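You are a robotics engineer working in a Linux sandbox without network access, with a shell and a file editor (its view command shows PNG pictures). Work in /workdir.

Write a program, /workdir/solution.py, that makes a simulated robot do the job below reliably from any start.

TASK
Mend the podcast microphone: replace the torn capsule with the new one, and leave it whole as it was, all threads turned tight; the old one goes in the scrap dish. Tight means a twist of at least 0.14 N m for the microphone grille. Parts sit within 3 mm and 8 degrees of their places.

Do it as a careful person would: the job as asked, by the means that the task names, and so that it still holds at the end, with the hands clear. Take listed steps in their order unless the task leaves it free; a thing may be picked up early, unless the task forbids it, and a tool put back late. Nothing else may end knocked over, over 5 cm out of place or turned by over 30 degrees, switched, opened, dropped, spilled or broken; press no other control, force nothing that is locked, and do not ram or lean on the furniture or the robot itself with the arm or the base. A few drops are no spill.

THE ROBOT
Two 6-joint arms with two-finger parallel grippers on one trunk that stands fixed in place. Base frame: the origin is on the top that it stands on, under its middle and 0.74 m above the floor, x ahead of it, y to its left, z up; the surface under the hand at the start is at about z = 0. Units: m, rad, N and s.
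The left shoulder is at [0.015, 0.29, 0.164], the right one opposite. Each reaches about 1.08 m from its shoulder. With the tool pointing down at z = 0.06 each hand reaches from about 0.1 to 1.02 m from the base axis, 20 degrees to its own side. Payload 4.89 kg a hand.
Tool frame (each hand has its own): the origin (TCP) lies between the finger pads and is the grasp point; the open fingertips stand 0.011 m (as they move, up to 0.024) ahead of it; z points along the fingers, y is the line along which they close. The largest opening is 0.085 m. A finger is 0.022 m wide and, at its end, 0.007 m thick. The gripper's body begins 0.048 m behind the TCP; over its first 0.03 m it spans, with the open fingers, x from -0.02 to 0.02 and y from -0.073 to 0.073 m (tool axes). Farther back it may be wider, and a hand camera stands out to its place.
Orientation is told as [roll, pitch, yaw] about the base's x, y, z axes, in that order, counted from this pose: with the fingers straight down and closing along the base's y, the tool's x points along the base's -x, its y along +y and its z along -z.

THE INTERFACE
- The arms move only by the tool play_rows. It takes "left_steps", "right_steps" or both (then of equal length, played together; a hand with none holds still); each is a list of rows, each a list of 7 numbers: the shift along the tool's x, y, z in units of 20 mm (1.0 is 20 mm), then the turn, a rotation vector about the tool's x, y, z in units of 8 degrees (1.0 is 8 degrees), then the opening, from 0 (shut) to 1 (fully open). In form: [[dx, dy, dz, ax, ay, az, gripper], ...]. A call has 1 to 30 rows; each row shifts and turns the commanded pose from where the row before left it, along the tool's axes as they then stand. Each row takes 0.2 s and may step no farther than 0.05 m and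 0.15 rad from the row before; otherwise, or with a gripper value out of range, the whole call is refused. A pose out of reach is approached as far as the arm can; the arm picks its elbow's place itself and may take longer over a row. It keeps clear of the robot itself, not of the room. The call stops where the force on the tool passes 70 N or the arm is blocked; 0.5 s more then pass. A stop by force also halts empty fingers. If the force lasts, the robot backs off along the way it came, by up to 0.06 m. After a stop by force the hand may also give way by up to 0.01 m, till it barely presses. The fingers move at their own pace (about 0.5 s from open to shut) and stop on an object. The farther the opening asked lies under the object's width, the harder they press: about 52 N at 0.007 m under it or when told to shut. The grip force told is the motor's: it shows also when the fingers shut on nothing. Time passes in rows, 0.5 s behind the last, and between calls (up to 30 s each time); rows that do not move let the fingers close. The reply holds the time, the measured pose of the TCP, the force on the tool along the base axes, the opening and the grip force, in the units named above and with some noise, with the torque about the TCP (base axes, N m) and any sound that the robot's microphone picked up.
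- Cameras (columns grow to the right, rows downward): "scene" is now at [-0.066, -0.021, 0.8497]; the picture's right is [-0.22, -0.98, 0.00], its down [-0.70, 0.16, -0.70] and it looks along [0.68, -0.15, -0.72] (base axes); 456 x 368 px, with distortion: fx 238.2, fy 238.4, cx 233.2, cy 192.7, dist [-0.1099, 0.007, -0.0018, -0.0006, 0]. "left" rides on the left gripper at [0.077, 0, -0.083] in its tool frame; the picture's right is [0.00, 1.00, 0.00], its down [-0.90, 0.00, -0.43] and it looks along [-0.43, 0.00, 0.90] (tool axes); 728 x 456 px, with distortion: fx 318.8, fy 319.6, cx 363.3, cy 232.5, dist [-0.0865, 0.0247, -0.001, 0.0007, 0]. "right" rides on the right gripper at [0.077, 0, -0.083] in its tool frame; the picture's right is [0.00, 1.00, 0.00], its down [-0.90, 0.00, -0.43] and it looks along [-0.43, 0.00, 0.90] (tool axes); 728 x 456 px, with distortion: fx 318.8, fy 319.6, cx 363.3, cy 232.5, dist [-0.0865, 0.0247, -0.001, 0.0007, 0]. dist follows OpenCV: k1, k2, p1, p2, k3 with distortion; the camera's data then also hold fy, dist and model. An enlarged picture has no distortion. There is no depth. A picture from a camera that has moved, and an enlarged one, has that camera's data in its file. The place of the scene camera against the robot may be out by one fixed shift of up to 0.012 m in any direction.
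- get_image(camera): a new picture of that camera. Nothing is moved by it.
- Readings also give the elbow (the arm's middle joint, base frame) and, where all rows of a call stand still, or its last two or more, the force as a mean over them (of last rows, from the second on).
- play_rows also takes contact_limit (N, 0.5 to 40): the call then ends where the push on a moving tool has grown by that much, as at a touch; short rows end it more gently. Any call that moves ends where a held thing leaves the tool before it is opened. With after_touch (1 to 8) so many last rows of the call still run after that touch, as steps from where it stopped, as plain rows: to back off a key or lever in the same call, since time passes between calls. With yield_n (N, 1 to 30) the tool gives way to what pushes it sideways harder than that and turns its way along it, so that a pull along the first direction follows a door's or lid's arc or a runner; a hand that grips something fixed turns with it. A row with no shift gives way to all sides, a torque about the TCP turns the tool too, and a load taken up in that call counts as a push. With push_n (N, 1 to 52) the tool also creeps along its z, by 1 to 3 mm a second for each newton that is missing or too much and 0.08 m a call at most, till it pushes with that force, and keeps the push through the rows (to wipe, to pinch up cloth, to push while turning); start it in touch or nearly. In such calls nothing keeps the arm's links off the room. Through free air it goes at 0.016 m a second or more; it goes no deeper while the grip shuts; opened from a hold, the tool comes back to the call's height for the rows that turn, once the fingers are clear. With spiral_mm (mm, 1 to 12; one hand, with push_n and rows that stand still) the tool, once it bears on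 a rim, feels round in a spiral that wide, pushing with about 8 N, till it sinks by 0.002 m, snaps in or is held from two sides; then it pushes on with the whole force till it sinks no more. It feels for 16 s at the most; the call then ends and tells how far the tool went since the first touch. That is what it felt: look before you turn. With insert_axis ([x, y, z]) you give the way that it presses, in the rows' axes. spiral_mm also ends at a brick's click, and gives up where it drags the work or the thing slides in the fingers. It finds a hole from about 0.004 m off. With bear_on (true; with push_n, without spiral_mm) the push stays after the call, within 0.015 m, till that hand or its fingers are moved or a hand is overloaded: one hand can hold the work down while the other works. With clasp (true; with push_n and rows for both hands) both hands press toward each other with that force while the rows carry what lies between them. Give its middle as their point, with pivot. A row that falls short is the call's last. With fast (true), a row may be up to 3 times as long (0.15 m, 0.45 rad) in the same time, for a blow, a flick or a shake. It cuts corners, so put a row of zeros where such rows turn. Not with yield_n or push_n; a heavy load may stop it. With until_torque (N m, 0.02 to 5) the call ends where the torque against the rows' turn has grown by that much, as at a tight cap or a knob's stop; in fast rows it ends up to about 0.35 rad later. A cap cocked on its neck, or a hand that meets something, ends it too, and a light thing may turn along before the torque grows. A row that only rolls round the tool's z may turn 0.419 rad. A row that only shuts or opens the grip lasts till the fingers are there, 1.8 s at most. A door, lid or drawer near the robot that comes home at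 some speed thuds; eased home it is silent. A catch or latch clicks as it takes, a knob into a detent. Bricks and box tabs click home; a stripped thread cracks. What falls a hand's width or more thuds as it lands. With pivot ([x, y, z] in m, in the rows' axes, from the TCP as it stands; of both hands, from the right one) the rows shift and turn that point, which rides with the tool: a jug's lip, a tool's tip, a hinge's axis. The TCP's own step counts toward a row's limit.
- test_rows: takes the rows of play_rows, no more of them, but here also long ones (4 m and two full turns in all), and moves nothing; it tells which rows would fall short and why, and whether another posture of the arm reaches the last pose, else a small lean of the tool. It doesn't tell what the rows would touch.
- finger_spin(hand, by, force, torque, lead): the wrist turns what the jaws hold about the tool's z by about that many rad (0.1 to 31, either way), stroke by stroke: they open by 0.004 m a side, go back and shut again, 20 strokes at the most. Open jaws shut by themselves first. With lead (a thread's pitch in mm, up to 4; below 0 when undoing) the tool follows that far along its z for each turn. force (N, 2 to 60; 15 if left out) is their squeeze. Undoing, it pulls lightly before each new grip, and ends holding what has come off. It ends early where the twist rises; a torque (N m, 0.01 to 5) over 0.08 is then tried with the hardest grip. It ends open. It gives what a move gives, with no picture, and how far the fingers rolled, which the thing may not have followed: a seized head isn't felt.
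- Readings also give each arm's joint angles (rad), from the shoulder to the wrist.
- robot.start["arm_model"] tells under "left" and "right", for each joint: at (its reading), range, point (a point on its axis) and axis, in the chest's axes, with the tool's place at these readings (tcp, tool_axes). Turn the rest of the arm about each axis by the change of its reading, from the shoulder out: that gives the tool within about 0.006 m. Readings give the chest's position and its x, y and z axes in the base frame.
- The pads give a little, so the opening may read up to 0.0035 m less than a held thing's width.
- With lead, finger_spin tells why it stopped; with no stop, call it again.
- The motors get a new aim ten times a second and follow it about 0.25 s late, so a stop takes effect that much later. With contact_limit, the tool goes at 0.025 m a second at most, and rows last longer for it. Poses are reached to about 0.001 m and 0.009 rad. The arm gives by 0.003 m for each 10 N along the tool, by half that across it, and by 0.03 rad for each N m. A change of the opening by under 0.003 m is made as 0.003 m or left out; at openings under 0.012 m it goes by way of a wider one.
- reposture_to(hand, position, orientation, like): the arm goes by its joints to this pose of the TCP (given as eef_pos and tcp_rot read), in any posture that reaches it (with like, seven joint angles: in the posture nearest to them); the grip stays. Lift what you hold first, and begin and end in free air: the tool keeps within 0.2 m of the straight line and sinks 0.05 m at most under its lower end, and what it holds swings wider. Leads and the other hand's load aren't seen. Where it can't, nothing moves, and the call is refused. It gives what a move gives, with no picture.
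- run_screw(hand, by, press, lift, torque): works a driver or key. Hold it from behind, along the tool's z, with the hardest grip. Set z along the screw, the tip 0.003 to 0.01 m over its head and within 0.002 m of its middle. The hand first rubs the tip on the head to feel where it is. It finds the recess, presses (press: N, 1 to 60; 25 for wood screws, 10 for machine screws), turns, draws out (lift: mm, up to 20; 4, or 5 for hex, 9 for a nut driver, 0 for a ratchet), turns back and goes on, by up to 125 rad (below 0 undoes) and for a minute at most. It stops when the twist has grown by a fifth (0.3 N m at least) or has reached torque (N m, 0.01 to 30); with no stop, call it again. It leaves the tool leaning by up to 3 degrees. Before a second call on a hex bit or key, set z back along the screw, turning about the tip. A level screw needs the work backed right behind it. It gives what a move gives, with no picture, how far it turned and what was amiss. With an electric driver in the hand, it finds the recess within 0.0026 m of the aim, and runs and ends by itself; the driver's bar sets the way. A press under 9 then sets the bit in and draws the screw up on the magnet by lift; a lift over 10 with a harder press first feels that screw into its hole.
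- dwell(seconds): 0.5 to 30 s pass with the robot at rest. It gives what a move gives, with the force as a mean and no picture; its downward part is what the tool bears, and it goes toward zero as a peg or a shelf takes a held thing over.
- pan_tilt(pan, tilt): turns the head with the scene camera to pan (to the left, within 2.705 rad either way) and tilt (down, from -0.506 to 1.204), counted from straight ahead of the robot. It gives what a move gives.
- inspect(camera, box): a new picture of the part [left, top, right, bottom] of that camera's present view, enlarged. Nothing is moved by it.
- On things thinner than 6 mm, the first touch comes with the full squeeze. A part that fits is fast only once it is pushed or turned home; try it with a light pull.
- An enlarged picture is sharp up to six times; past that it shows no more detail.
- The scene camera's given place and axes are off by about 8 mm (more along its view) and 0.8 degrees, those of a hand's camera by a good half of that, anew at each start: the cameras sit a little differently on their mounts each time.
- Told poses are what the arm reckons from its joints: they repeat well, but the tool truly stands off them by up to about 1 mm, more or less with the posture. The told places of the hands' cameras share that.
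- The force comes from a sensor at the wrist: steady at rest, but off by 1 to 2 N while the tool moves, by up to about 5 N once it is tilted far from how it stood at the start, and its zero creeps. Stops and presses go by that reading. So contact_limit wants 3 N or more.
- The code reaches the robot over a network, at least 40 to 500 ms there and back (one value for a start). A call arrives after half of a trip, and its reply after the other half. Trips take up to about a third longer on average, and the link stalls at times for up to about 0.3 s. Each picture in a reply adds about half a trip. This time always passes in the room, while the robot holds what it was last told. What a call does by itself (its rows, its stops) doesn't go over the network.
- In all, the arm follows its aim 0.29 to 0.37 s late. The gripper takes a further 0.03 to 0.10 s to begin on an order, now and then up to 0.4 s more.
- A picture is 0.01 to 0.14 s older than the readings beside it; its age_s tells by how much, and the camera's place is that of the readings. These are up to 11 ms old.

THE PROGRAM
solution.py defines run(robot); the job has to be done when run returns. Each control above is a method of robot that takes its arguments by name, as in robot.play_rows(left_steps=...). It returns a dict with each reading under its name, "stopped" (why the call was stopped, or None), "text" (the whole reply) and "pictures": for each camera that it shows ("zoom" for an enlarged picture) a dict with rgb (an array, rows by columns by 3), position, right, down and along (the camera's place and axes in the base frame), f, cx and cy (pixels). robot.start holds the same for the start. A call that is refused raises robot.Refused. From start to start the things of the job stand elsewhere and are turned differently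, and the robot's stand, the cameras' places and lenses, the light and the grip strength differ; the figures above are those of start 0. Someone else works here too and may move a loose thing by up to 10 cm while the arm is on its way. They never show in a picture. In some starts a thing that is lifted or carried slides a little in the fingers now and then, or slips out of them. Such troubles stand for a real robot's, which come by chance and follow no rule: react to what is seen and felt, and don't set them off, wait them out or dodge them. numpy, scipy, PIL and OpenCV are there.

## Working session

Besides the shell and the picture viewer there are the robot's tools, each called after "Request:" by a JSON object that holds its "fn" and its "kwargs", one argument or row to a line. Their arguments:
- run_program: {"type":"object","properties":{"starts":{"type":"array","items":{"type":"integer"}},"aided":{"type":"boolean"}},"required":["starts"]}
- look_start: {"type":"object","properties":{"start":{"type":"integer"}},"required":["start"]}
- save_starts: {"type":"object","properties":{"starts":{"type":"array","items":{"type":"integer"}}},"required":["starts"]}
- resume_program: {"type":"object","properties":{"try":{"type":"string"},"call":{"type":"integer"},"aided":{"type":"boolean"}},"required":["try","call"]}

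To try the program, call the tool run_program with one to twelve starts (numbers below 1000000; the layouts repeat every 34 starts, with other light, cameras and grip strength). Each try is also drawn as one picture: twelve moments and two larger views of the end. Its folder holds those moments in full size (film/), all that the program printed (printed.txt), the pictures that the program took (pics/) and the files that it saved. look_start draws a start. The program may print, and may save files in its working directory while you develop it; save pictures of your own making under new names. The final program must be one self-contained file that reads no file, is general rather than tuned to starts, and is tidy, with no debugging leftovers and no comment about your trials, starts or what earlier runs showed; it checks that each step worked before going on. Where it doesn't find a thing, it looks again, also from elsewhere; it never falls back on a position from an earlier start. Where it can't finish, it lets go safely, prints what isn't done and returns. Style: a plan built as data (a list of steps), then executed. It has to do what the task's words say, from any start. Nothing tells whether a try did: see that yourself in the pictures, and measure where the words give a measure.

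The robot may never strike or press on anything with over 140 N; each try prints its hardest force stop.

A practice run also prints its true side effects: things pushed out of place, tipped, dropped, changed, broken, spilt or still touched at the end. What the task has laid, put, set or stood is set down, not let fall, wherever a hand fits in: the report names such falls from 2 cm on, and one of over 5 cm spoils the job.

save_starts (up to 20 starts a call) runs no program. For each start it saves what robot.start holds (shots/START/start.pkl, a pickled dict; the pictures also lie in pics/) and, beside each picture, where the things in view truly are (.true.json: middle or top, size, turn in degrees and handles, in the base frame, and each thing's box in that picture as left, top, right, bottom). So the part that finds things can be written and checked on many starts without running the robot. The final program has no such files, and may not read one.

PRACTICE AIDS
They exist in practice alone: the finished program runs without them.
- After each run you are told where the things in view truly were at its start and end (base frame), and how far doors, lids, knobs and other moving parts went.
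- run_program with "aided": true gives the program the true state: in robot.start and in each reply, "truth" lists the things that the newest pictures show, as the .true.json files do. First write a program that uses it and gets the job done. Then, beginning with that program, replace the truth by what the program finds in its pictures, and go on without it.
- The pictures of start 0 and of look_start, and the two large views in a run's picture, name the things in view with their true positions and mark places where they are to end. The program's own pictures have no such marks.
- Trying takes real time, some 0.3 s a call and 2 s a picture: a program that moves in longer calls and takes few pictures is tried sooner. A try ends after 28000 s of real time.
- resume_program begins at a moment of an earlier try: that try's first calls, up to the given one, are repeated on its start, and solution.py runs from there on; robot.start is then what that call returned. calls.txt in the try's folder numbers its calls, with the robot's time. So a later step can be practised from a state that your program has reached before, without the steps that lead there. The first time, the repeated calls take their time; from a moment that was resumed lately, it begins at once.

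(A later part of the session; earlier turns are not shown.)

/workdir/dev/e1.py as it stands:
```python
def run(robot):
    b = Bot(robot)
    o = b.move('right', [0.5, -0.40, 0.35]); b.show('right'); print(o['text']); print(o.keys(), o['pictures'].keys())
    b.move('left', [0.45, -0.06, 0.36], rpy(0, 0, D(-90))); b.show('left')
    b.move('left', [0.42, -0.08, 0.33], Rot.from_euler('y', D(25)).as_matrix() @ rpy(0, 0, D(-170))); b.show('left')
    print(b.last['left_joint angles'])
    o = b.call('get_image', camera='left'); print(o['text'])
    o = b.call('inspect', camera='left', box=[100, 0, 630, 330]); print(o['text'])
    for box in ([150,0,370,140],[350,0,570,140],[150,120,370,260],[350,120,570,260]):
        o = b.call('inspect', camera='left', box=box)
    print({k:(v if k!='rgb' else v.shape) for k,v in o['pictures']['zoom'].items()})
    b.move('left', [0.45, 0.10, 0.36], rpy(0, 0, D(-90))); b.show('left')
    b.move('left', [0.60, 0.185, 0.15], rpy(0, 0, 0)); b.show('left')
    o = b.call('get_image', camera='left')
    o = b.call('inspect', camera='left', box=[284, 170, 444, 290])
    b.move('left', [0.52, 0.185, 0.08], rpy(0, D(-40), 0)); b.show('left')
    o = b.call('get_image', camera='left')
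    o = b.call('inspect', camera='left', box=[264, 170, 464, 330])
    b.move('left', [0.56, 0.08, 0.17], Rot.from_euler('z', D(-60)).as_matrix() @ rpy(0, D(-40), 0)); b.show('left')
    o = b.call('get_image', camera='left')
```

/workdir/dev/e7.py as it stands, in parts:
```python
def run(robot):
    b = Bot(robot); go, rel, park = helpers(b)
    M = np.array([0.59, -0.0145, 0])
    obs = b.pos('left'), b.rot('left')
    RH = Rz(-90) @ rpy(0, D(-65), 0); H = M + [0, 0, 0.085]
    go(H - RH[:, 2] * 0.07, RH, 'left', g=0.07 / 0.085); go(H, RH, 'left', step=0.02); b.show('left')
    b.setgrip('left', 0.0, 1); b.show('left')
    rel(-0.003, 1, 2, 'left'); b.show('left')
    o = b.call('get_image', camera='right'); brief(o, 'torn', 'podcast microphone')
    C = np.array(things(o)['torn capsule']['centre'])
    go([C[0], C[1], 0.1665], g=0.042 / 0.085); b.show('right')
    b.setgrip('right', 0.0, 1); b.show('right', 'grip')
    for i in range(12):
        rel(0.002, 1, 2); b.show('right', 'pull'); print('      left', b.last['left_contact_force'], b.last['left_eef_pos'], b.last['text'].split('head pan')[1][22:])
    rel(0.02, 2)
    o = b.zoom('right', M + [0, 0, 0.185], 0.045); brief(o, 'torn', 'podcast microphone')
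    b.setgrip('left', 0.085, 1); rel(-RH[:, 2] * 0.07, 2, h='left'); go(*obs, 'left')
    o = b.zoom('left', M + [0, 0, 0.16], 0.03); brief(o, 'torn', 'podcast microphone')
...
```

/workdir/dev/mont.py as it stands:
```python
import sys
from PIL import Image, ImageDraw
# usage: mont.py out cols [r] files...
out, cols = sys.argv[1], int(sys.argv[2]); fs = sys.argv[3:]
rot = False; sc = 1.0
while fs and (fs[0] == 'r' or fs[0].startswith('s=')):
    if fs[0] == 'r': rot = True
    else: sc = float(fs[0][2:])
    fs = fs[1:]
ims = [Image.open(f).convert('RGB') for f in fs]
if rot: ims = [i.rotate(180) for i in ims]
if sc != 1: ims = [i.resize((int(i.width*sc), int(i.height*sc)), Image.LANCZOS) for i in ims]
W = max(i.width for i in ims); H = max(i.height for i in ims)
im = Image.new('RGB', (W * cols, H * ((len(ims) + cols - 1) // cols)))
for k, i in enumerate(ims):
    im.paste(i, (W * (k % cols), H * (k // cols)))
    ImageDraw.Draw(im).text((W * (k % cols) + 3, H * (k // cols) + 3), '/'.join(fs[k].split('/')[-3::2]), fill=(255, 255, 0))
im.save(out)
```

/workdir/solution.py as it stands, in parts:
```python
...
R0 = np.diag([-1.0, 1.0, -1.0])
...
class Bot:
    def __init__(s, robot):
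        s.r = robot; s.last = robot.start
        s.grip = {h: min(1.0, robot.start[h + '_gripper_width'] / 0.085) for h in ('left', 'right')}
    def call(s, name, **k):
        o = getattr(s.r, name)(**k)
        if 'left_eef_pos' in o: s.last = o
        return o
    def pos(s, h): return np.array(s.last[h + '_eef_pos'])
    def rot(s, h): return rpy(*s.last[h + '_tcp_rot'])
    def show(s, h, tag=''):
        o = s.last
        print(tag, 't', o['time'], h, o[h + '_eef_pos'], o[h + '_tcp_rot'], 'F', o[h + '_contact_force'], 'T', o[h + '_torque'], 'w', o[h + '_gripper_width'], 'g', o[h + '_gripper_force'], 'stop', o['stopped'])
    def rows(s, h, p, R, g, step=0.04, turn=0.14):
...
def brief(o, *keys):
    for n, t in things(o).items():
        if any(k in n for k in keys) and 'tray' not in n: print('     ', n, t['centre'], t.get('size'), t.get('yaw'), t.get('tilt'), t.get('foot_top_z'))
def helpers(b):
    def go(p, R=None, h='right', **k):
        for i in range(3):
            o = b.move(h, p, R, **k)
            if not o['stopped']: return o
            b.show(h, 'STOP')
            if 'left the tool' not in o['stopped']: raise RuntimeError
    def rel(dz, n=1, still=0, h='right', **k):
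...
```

```bash
cd /workdir; R=$(ls -d runs/* | tail -1); grep -v '^$' $R/printed.txt | cut -c1-220 ; P=$R/pics; python3 dev/mont.py /tmp/m.png 3 r s=0.8 $(ls $P/*.png | sort | tail -n +2 | head -15)
```

```text
push t 205.9 right [0.59, -0.0136, 0.1772] [0.0, 0.001, 0.036] F [0.3, -0.4, -0.2] T [0.06, 0.05, -0.01] w 0.0289 g 39.1 stop None
push t 207.3 right [0.59, -0.0136, 0.1749] [0.0, 0.001, 0.036] F [0.6, -0.3, -0.6] T [0.06, 0.09, -0.01] w 0.0289 g 39.0 stop None
push t 208.8 right [0.5902, -0.0136, 0.1731] [0.0, 0.001, 0.036] F [0.4, -0.1, -0.1] T [0.01, 0.07, 0.0] w 0.0289 g 39.2 stop None
push t 210.3 right [0.5898, -0.0137, 0.171] [0.0, 0.001, 0.036] F [0.6, 0.4, 0.0] T [-0.05, 0.08, -0.01] w 0.0289 g 39.1 stop None
push t 211.7 right [0.5898, -0.0137, 0.169] [0.0, 0.001, 0.036] F [0.1, 0.0, 0.5] T [0.0, 0.02, -0.01] w 0.0289 g 39.0 stop None
push t 213.2 right [0.5901, -0.0137, 0.1675] [0.0, 0.001, 0.036] F [0.6, 0.2, 2.1] T [0.02, 0.06, 0.0] w 0.0289 g 38.4 stop None
push t 214.6 right [0.5902, -0.0137, 0.1675] [0.001, 0.0, 0.036] F [0.1, 0.0, 5.4] T [-0.01, 0.07, -0.01] w 0.0289 g 38.3 stop None
push t 216.1 right [0.5904, -0.0135, 0.1675] [0.001, 0.0, 0.036] F [-0.8, -0.5, 9.3] T [-0.02, 0.11, 0.0] w 0.0289 g 38.5 stop None
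push t 217.6 right [0.5904, -0.0134, 0.1674] [0.001, 0.0, 0.036] F [-2.2, -1.1, 13.8] T [-0.04, 0.13, 0.01] w 0.0289 g 39.5 stop None
push t 219.1 right [0.5904, -0.0133, 0.1673] [0.001, 0.0, 0.036] F [-3.2, -1.6, 17.9] T [-0.06, 0.17, 0.01] w 0.0289 g 38.7 stop None
push t 220.6 right [0.5905, -0.0132, 0.1673] [0.002, -0.002, 0.037] F [-4.1, -2.2, 22.2] T [-0.07, 0.17, 0.03] w 0.0289 g 39.4 stop None
push t 222.2 right [0.5904, -0.0133, 0.1671] [0.005, -0.003, 0.038] F [-4.2, -0.2, 25.6] T [-0.05, 0.19, 0.02] w 0.0289 g 38.5 stop None
      new capsule [0.591, -0.013, 0.152] [0.029, 0.012, 0.043] 92.0 1 [0.13, 0.173]
      podcast microphone [0.59, -0.013, 0.074] [0.13, 0.13, 0.128] 92.0 0 [0.01, 0.138]
tug t 223.9 right [0.5905, -0.0133, 0.1672] [0.004, -0.003, 0.038] F [-3.6, 0.3, 19.8] T [0.0, 0.11, 0.02] w 0.0289 g 39.0 stop None
tug t 225.3 right [0.5905, -0.0134, 0.1673] [0.004, -0.003, 0.037] F [-2.3, 0.8, 13.6] T [0.03, 0.06, 0.01] w 0.0289 g 38.6 stop None
tug t 226.8 right [0.5906, -0.0133, 0.1674] [0.002, -0.002, 0.037] F [-0.9, -0.7, 7.5] T [0.02, 0.07, 0.0] w 0.0289 g 38.6 stop None
tug t 228.3 right [0.5902, -0.0137, 0.1675] [0.0, 0.0, 0.037] F [1.1, 0.5, 1.1] T [0.02, 0.05, 0.0] w 0.0289 g 38.4 stop None
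tug t 229.8 right [0.5902, -0.0136, 0.1705] [0.0, 0.002, 0.037] F [0.6, 0.1, 0.2] T [0.02, 0.05, -0.03] w 0.0289 g 38.9 stop None
tug t 231.2 right [0.5903, -0.0135, 0.1736] [0.0, 0.002, 0.037] F [0.0, 0.2, -0.3] T [-0.03, 0.01, -0.04] w 0.0289 g 38.7 stop None
      new capsule [0.59, -0.013, 0.152] [0.029, 0.012, 0.043] 93.0 0 [0.13, 0.173]
      podcast microphone [0.591, -0.013, 0.074] [0.13, 0.13, 0.128] 92.0 0 [0.01, 0.138]
 t 241.7 right [0.4693, -0.1141, 0.048] [0.0, -0.004, -0.004] F [0.0, 0.2, 0.7] T [0.0, 0.02, -0.01] w 0.0385 g 18.3 stop None
      inner pop screen [0.591, -0.013, 0.204] [0.038, 0.038, 0.05] 93.0 0 [0.179, 0.229]
      podcast microphone [0.591, -0.013, 0.074] [0.13, 0.13, 0.128] 92.0 0 [0.01, 0.138]
pop on t 250.1 right [0.5912, -0.0137, 0.1661] [0.0, -0.004, -0.004] F [-0.1, 0.4, 1.0] T [-0.08, 0.0, -0.01] w 0.0385 g 18.4 stop stopped in row 11 (right hand): the force on the tool changed by as much as was asked; th
      inner pop screen [0.591, -0.013, 0.153] [0.038, 0.038, 0.05] 93.0 0 [0.128, 0.178]
      podcast microphone [0.591, -0.013, 0.074] [0.13, 0.13, 0.128] 92.0 0 [0.01, 0.138]
 t 259.7 right [0.4706, -0.2148, 0.0567] [0.005, 0.004, -0.002] F [0.6, -0.3, 0.4] T [-0.01, 0.1, -0.02] w 0.0474 g 22.1 stop None
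      microphone grille [0.591, -0.012, 0.217] [0.048, 0.048, 0.066] 97.0 0 [0.184, 0.25]
      podcast microphone [0.591, -0.013, 0.074] [0.13, 0.13, 0.128] 92.0 0 [0.01, 0.138]
grille on t 268.8 right [0.5908, -0.0131, 0.1717] [0.002, 0.005, -0.002] F [-1.4, -1.4, -0.2] T [-0.19, 0.23, -0.03] w 0.0466 g 20.7 stop stopped in row 14 (right hand): the force on the tool changed by as much as was as
      microphone grille [0.591, -0.012, 0.16] [0.048, 0.048, 0.066] 101.0 0 [0.127, 0.193]
      podcast microphone [0.591, -0.013, 0.074] [0.13, 0.13, 0.128] 92.0 0 [0.01, 0.138]
back-turned t 271.6 right [0.5913, -0.0127, 0.1734] [0.002, -0.003, 2.962] F [0.2, 0.2, -0.5] T [-0.05, 0.03, -0.03] w 0.0466 g 20.3 stop None
screwed t 276.5 right [0.5905, -0.0133, 0.1704] [-0.004, -0.009, -2.443] F [-4.3, -2.5, -1.3] T [-0.12, 0.18, -0.03] w 0.0466 g 20.3 stop None
      microphone grille [0.591, -0.013, 0.158] [0.048, 0.048, 0.066] -39.0 1 [0.124, 0.191]
      podcast microphone [0.591, -0.013, 0.074] [0.13, 0.13, 0.128] 92.0 0 [0.01, 0.138]
screwed t 288.8 right [0.5909, -0.0126, 0.172] [0.002, 0.002, -2.438] F [1.1, 2.6, 4.2] T [-0.12, -0.16, 0.01] w 0.0474 g 37.8 stop None
      microphone grille [0.591, -0.013, 0.155] [0.048, 0.048, 0.066] 11.0 0 [0.122, 0.188]
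      podcast microphone [0.591, -0.013, 0.074] [0.13, 0.13, 0.128] 92.0 0 [0.01, 0.138]
screwed t 302.3 right [0.5909, -0.0128, 0.1705] [-0.002, 0.002, -2.435] F [-2.7, -0.7, 5.5] T [-0.05, 0.05, 0.02] w 0.0477 g 38.0 stop None
      microphone grille [0.591, -0.013, 0.154] [0.048, 0.048, 0.066] 61.0 0 [0.121, 0.187]
      podcast microphone [0.591, -0.013, 0.074] [0.13, 0.13, 0.128] 92.0 0 [0.01, 0.138]
screwed t 315.1 right [0.5908, -0.0127, 0.1694] [-0.002, 0.002, -2.443] F [-0.8, -0.7, 4.9] T [0.02, 0.04, 0.01] w 0.0477 g 38.3 stop None
      microphone grille [0.591, -0.013, 0.153] [0.048, 0.048, 0.066] 111.0 0 [0.12, 0.186]
      podcast microphone [0.591, -0.013, 0.074] [0.13, 0.13, 0.128] 92.0 0 [0.01, 0.138]
screwed t 326.2 right [0.5899, -0.0132, 0.1689] [0.002, -0.001, 0.478] F [2.2, 2.7, -0.2] T [-0.05, 0.07, -0.13] w 0.0466 g 37.3 stop stopped in row 9 (right hand): the torque grew by the amount asked; the commanded pose
stopped in row 9 (right hand): the torque grew by the amount asked; the commanded pose is now the measured one
      microphone grille [0.592, -0.012, 0.153] [0.048, 0.048, 0.066] -28.0 0 [0.12, 0.186]
      podcast microphone [0.592, -0.012, 0.074] [0.13, 0.13, 0.128] 88.0 0 [0.01, 0.138]
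tight t 329.0 right [0.5899, -0.0132, 0.1689] [0.004, -0.002, 0.463] F [0.7, 3.0, 0.5] T [0.01, 0.05, 0.14] w 0.0466 g 37.7 stop None
tight t 331.5 right [0.5898, -0.0132, 0.1689] [0.003, -0.001, 0.408] F [0.5, 3.6, 0.3] T [-0.06, 0.03, 0.16] w 0.0466 g 37.6 stop None
tight t 334.1 right [0.5898, -0.0132, 0.1689] [0.004, -0.002, 0.356] F [0.5, 3.3, 1.0] T [-0.03, 0.03, 0.19] w 0.0466 g 37.2 stop None
tight t 336.6 right [0.5897, -0.0132, 0.1689] [0.003, -0.002, 0.309] F [1.1, 3.7, 0.4] T [-0.09, 0.12, 0.21] w 0.0466 g 37.6 stop None
tight t 339.1 right [0.5897, -0.0132, 0.1689] [0.003, -0.001, 0.255] F [1.0, 3.7, 0.0] T [-0.08, 0.11, 0.2] w 0.0466 g 37.2 stop None
tight t 341.7 right [0.5897, -0.0131, 0.1689] [0.004, -0.002, 0.204] F [0.9, 3.9, 0.3] T [-0.1, 0.09, 0.2] w 0.0466 g 37.1 stop None
      microphone grille [0.592, -0.012, 0.153] [0.048, 0.048, 0.066] -45.0 0 [0.12, 0.186]
      podcast microphone [0.592, -0.012, 0.074] [0.13, 0.13, 0.128] 88.0 0 [0.01, 0.138]
```

```bash
cd /workdir; cat > dev/a1.py <<'EOF'
import numpy as np, cv2, pickle, time
from scipy.spatial.transform import Rotation
DOWN = np.diag([-1.0, 1.0, -1.0]); UP = np.array([0, 0, 1.0])
def pose(yaw=0.0, pitch=0.0, roll=0.0): return Rotation.from_euler('xyz', [roll, pitch, yaw]).as_matrix() @ DOWN
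rad = np.radians
class Trouble(Exception): pass
class Arm:
    def __init__(s, st, side):
        s.st, s.side = st, side; s.opening = min(0.085, s.read('gripper_width')); s.sync()
    def read(s, k): return s.st['last'][f'{s.side}_{k}']
    @property
    def pos(s): return np.array(s.read('eef_pos'))
    @property
    def rot(s): r, p, y = s.read('tcp_rot'); return pose(y, p, r)
    @property
    def force(s): return np.array(s.st['last'].get(s.side + '_mean force', s.read('contact_force')))
    def sync(s): s.p, s.R = s.pos, s.rot
    def show(s, tag=''):
        o = s.st['last']; h = s.side
        print(f"{tag} t{o['time']} {h[0]}", o[h + '_eef_pos'], o[h + '_tcp_rot'], 'F', s.force.round(1).tolist(), 'T', o[h + '_torque'], 'w', o[h + '_gripper_width'], 'g', o[h + '_gripper_force'], o.get('heard', ''), (o['stopped'] or '')[:90])
    def play(s, poses, still=0, **k):
        rows, p, R = [], s.p, s.R
        for q, Q in poses:
            rows.append([*(R.T @ (q - p) / 0.02), *(Rotation.from_matrix(R.T @ Q).as_rotvec() / rad(8)), s.opening / 0.085]); p, R = q, Q
        rows += [[0] * 6 + [s.opening / 0.085]] * still
        rows = np.array(rows).tolist()
        for i in range(0, len(rows), 30):
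            o = s.st['last'] = s.st['robot'].play_rows(**{s.side + '_steps': rows[i:i + 30]}, **k)
            if o.get('heard'): s.show('HEARD')
            if o['stopped']:
                s.sync(); return o['stopped']
        s.p, s.R = p, R
    def line(s, p0, R0, p1, R1, step):
        rv = Rotation.from_matrix(R0.T @ R1).as_rotvec()
        n = max(1, int(np.ceil(max(np.linalg.norm(p1 - p0) / step, np.linalg.norm(rv) / 0.14))))
        return [(p0 + (p1 - p0) * i / n, R0 @ Rotation.from_rotvec(rv * i / n).as_matrix()) for i in range(1, n + 1)]
    def move(s, *pts, R=None, step=0.04, opening=None, still=0, **k):
        if opening is not None: s.opening = opening
        poses, p, Q = [], s.p, s.R
        for q in pts:
            q = np.array(q, float); poses += s.line(p, Q, q, Q if R is None else R, step); p, Q = poses[-1]
        return s.play(poses, still, **k)
    def go(s, *pts, **k):
        for q in pts:
            for i in range(3):
                stop = s.move(q, **k)
                if not stop: break
                s.show('STOP')
                if 'left the tool' not in stop or (s.read('gripper_width') - s.opening < 0.0007 and s.opening != 0.046) or s.read('gripper_width') < 0.01: raise Trouble(stop)
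    def shift(s, dz, **k): return s.move(s.p + UP * dz, **k)
    def grip(s, w): s.opening = w; return s.play([], 1)
    def turn(s, a, dz=0, step=0.4, still=0, **k):
        n = int(np.ceil(abs(a) / step))
        return s.play([(s.p + UP * dz * i / n, Rotation.from_rotvec(UP * a * i / n).as_matrix() @ s.R) for i in range(1, n + 1)], still, **k)

def run(robot):
    st = {'robot': robot, 'last': robot.start}
    R, L = Arm(st, 'right'), Arm(st, 'left')
    known = {}; shots = []
    def note(o, tag):
        for t in o['truth']:
            if 'centre' not in t or 'size' not in t: continue
            k = known.get(t['name'])
            if k is None or np.abs(np.subtract(k['centre'], t['centre'])).max() > 0.0015 or abs(k['tilt'] - t['tilt']) > 1:
                print('      truth', tag, o.get('time'), t['name'], t['centre'], t['yaw'], t['tilt'])
            known[t['name']] = t
    def look(arm, tag, p=None, half=None):
        if p is None: o = robot.get_image(camera=arm.side); pic = o['pictures'][arm.side]
        else:
            Q = arm.rot; c = arm.pos + Q @ [0.077, 0, -0.083]
            q = np.array([[0, 1, 0], [-0.9035, 0, -0.4286], [-0.4286, 0, 0.9035]]) @ Q.T @ (np.array(p) - c)
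            u, v, hh = 363 + 319 * q[0] / q[2], 232 + 319 * q[1] / q[2], 319 * half / q[2]
            o = robot.inspect(camera=arm.side, box=[int(x) for x in (max(0, u - hh * 1.6), max(0, v - hh), min(728, u + hh * 1.6), min(456, v + hh))]); pic = o['pictures']['zoom']
        note(o, tag)
        shots.append(dict(tag=tag, side=arm.side, pic={**pic, 'rgb': cv2.imencode('.png', pic['rgb'])[1]}, truth=o['truth'], tools={a.side: (a.pos, a.rot, a.read('gripper_width')) for a in (R, L)}))
    def xy(n): return np.array(known[n]['centre']) * [1, 1, 0]
    def M(): return xy('podcast microphone')
    note(robot.start, 'start')
    variant = int(round(robot.start['left_eef_pos'][0] * 1e4)) % 4
    foam_w = [0.055, 0.054, 0.053, 0.052][variant]
    RO = pose(rad(-90), rad(-60))
    def observe(): L.go(M() + [0, 0.25, 0.17] - RO @ [0.077, 0, -0.083], R=RO, opening=0.085)
    def standby(): L.go(M() + [-0.1, 0.36, 0.3], R=RO)
    def hover(z, tag, half=0.075):
        for i in range(3):
            m = M(); R.go(m + UP * z, R=pose(), still=1); look(R, tag, m + UP * 0.13, half)
            if np.linalg.norm(M() - m) < 0.005: return
    def park(P, zlow, opening, z):
        R.go(P + UP * R.p[2], R=pose(), step=0.03); R.go(P + UP * zlow, step=0.03)
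        R.shift(-0.045, step=0.01, contact_limit=3); R.show('parked')
        R.grip(opening); R.go(P + UP * z)
    def fetch(name, z, opening, w, half):
        for i in range(3):
            P = xy(name); R.go(P + UP * R.p[2], R=pose(), opening=opening); R.go(P + UP * (z + 0.075), still=1)
            look(R, 'fetch ' + name); look(R, 'fetchzoom ' + name, known[name]['centre'], half)
            if np.linalg.norm(xy(name) - P) < 0.005: break
        if known[name]['tilt'] > 10: raise Trouble(name + ' lies')
        R.go(xy(name) + UP * z, step=0.02); R.grip(w); R.show('gripped ' + name)
    def align(name, zfoot, half):
        m = M(); zt = R.p[2]
        R.go(R.p * [1, 1, 0] + UP * 0.25, m + UP * 0.25, step=0.03); observe()
        look(R, 'carry ' + name)
        k = known[name]; R.go(R.p + M() - xy(name) + UP * (zfoot - k['foot_top_z'][0]), still=1, step=0.02)
        look(L, 'side ' + name, M() + UP * (zfoot - 0.003), half); look(R, 'own ' + name, M() + UP * (zfoot + 0.012), half + 0.012)
        R.show('aligned ' + name)
    def job():
        m0 = M(); standby()
        R.go(M() + UP * 0.33, R=pose(), still=1); look(R, 'survey')
        hover(0.25, 'cal')
        for yaw in (-120, 120):
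            R.turn(rad(yaw) - R.read('tcp_rot')[2], still=1); look(R, 'cal', M() + UP * 0.13, 0.075)
        R.turn(-rad(120)); observe(); look(L, 'side whole', M() + UP * 0.11, 0.1)
        R.go(M() + UP * 0.170, R=pose(), opening=0.074, step=0.02); R.grip(foam_w); R.show(f'foam grip {foam_w}')
        for i in range(6):
            R.shift(0.011, step=0.0055); R.show('pull')
        R.grip(0.046); R.shift(0.012, still=1); look(L, 'off foam', M() + UP * 0.2, 0.06); look(R, 'held foam')
        park(m0 + [-0.13, -0.28, 0], 0.075, 0.076, 0.24)
        hover(0.24, 'top grille'); look(L, 'side grille0', M() + UP * 0.15, 0.045)
        R.go(M() + UP * 0.165, R=pose(), opening=0.058, step=0.02); R.turn(-2.45)
        for k in range(6):
            R.grip(0.043); R.turn(5.5, 0.00087); R.shift(0.002, still=2); R.show('unscrew')
            if R.force[2] > -2.5: break
            R.opening = 0.058; R.shift(-0.002); R.turn(-5.5)
        R.shift(0.075, step=0.01); R.turn(-R.read('tcp_rot')[2] % -(2 * np.pi), still=1); look(L, 'off grille', M() + UP * 0.2, 0.06); look(R, 'held grille')
        park(m0 + [-0.13, -0.17, 0], 0.075, 0.066, 0.24)
        hover(0.23, 'top screen'); look(L, 'side screen0', M() + UP * 0.15, 0.045)
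        R.go(M() + UP * 0.166, opening=0.052, step=0.02); R.grip(0.034); R.show('screen')
        R.shift(0.06, step=0.01, still=1); look(L, 'off screen', M() + UP * 0.18, 0.05); look(R, 'held screen')
        park(m0 + [-0.13, -0.07, 0], 0.065, 0.056, 0.23)
        hover(0.22, 'top old', 0.06); look(L, 'side old0', M() + UP * 0.145, 0.035)
        RH = pose(rad(-90), rad(-65)); H = M() + UP * 0.085
        L.go(H - RH[:, 2] * 0.07, R=RH, opening=0.07); L.go(H, step=0.02); L.grip(0.0); L.shift(-0.003); L.show('hold')
        look(R, 'top held', M() + UP * 0.14, 0.04)
        yaw = rad(known['torn capsule']['yaw'] - 90)
        R.go(xy('torn capsule') + UP * 0.1665, R=pose(yaw), opening=0.042, step=0.02); R.grip(0.0); R.show('old')
        for i in range(12):
            R.shift(0.003, still=2); R.show('pull')
            if R.pos[2] > 0.175: break
        R.shift(0.025); L.grip(0.08); L.go(H - RH[:, 2] * 0.07); standby(); look(R, 'held old')
        for i in range(3):
            P = xy('scrap dish'); R.go(P + UP * R.p[2], R=pose(), step=0.03); R.go(P + UP * 0.14, step=0.03, still=1); look(R, 'dish')
            if np.linalg.norm(P - xy('scrap dish')) < 0.005: break
        park(xy('scrap dish'), 0.07, 0.042, 0.22); look(R, 'dish after')
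        hover(0.2, 'top empty', 0.06); look(R, 'slot', M() + UP * 0.132, 0.028)
        yaw = rad(known['podcast microphone']['yaw'] - 90)
        fetch('new capsule', 0.0605, 0.044, 0.0, 0.03); R.shift(0.02, step=0.01); R.go(R.p, R=pose(yaw))
        align('new capsule', 0.143, 0.025)
        R.shift(-0.02, step=0.004, contact_limit=5); R.show('touch')
        for i in range(14):
            R.shift(-0.0025, still=2); R.show('push')
            if st['last'].get('heard') or R.force[2] > 48: break
        R.move(R.pos + UP * 0.001 - (R.pos - R.p) * [1, 1, 0], still=2); R.show('eased')
        R.shift(0.003, still=2); R.show('tug'); R.shift(-0.003); R.grip(0.044); R.shift(0.06, still=1)
        look(L, 'side new0', M() + UP * 0.145, 0.035); look(R, 'top new', M() + UP * 0.13, 0.06); print(known['new capsule'])
        fetch('inner pop screen', 0.048, 0.056, 0.034, 0.04); align('inner pop screen', 0.178, 0.04)
        R.shift(-0.06, step=0.005, contact_limit=4); R.show('screen on'); R.grip(0.054); R.shift(0.07, still=1)
        look(L, 'side screen1', M() + UP * 0.15, 0.045); print(known['inner pop screen'])
        fetch('microphone grille', 0.056, 0.066, 0.043, 0.05); align('microphone grille', 0.184, 0.045)
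        R.shift(-0.07, step=0.005, contact_limit=4); R.show('grille on'); look(L, 'side grille on', M() + UP * 0.14, 0.035); print(known['microphone grille'])
        R.turn(2.95); R.show('back')
        for k in range(6):
            R.shift(-0.005, step=0.002, contact_limit=4); R.show('pressed')
            stop = R.turn(-5.4, -0.00086, step=0.3, until_torque=0.1); R.show('screwed')
            if stop: break
            R.grip(0.058); R.turn(5.4); R.go(M() + UP * 0.167); R.grip(0.041)
        look(L, 'side grille seated', M() + UP * 0.14, 0.035); print(known['microphone grille'], known['podcast microphone']['yaw'])
        if R.read('tcp_rot')[2] < -1.5:
            R.grip(0.058); R.turn(2.0); R.grip(0.041)
        for k in range(14):
            R.turn(-0.07, still=2); R.show('tight')
            if R.read('torque')[2] > [0.22, 0.22, 0.3, 0.5][variant]: break
        R.grip(0.062); R.shift(0.07); R.turn(-R.read('tcp_rot')[2] - 1e-3, still=1); look(L, 'side grille1', M() + UP * 0.15, 0.045); print(known['microphone grille'], known['podcast microphone']['yaw'])
        fetch('foam windscreen', 0.052, 0.078, 0.046, 0.055); align('foam windscreen', 0.192, 0.05)
        for i in range(8):
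            stop = R.shift(-0.010, step=0.005, still=2); R.show('foam on')
            if i == 0: R.grip(foam_w); R.show('eased')
            if R.force[2] > 20: break
        R.grip(0.076); R.shift(0.09); look(L, 'side whole1', M() + UP * 0.15, 0.06); print(known['foam windscreen'])
        R.grip(0.02); R.go(M() + UP * 0.235); R.shift(-0.03, step=0.005, contact_limit=12); R.show('pressed'); R.shift(0.06)
        look(L, 'side whole2', M() + UP * 0.15, 0.06); print(known['foam windscreen'])
    try: job()
    except Trouble as e:
        print('TROUBLE', e); robot.dwell(seconds=2); look(R, 'trouble'); note(robot.get_image(camera='scene'), 'scene')
    finally: pickle.dump(shots, open('shots.pkl', 'wb'))
EOF
cp dev/a1.py solution.py
```

```text
(no output)
```

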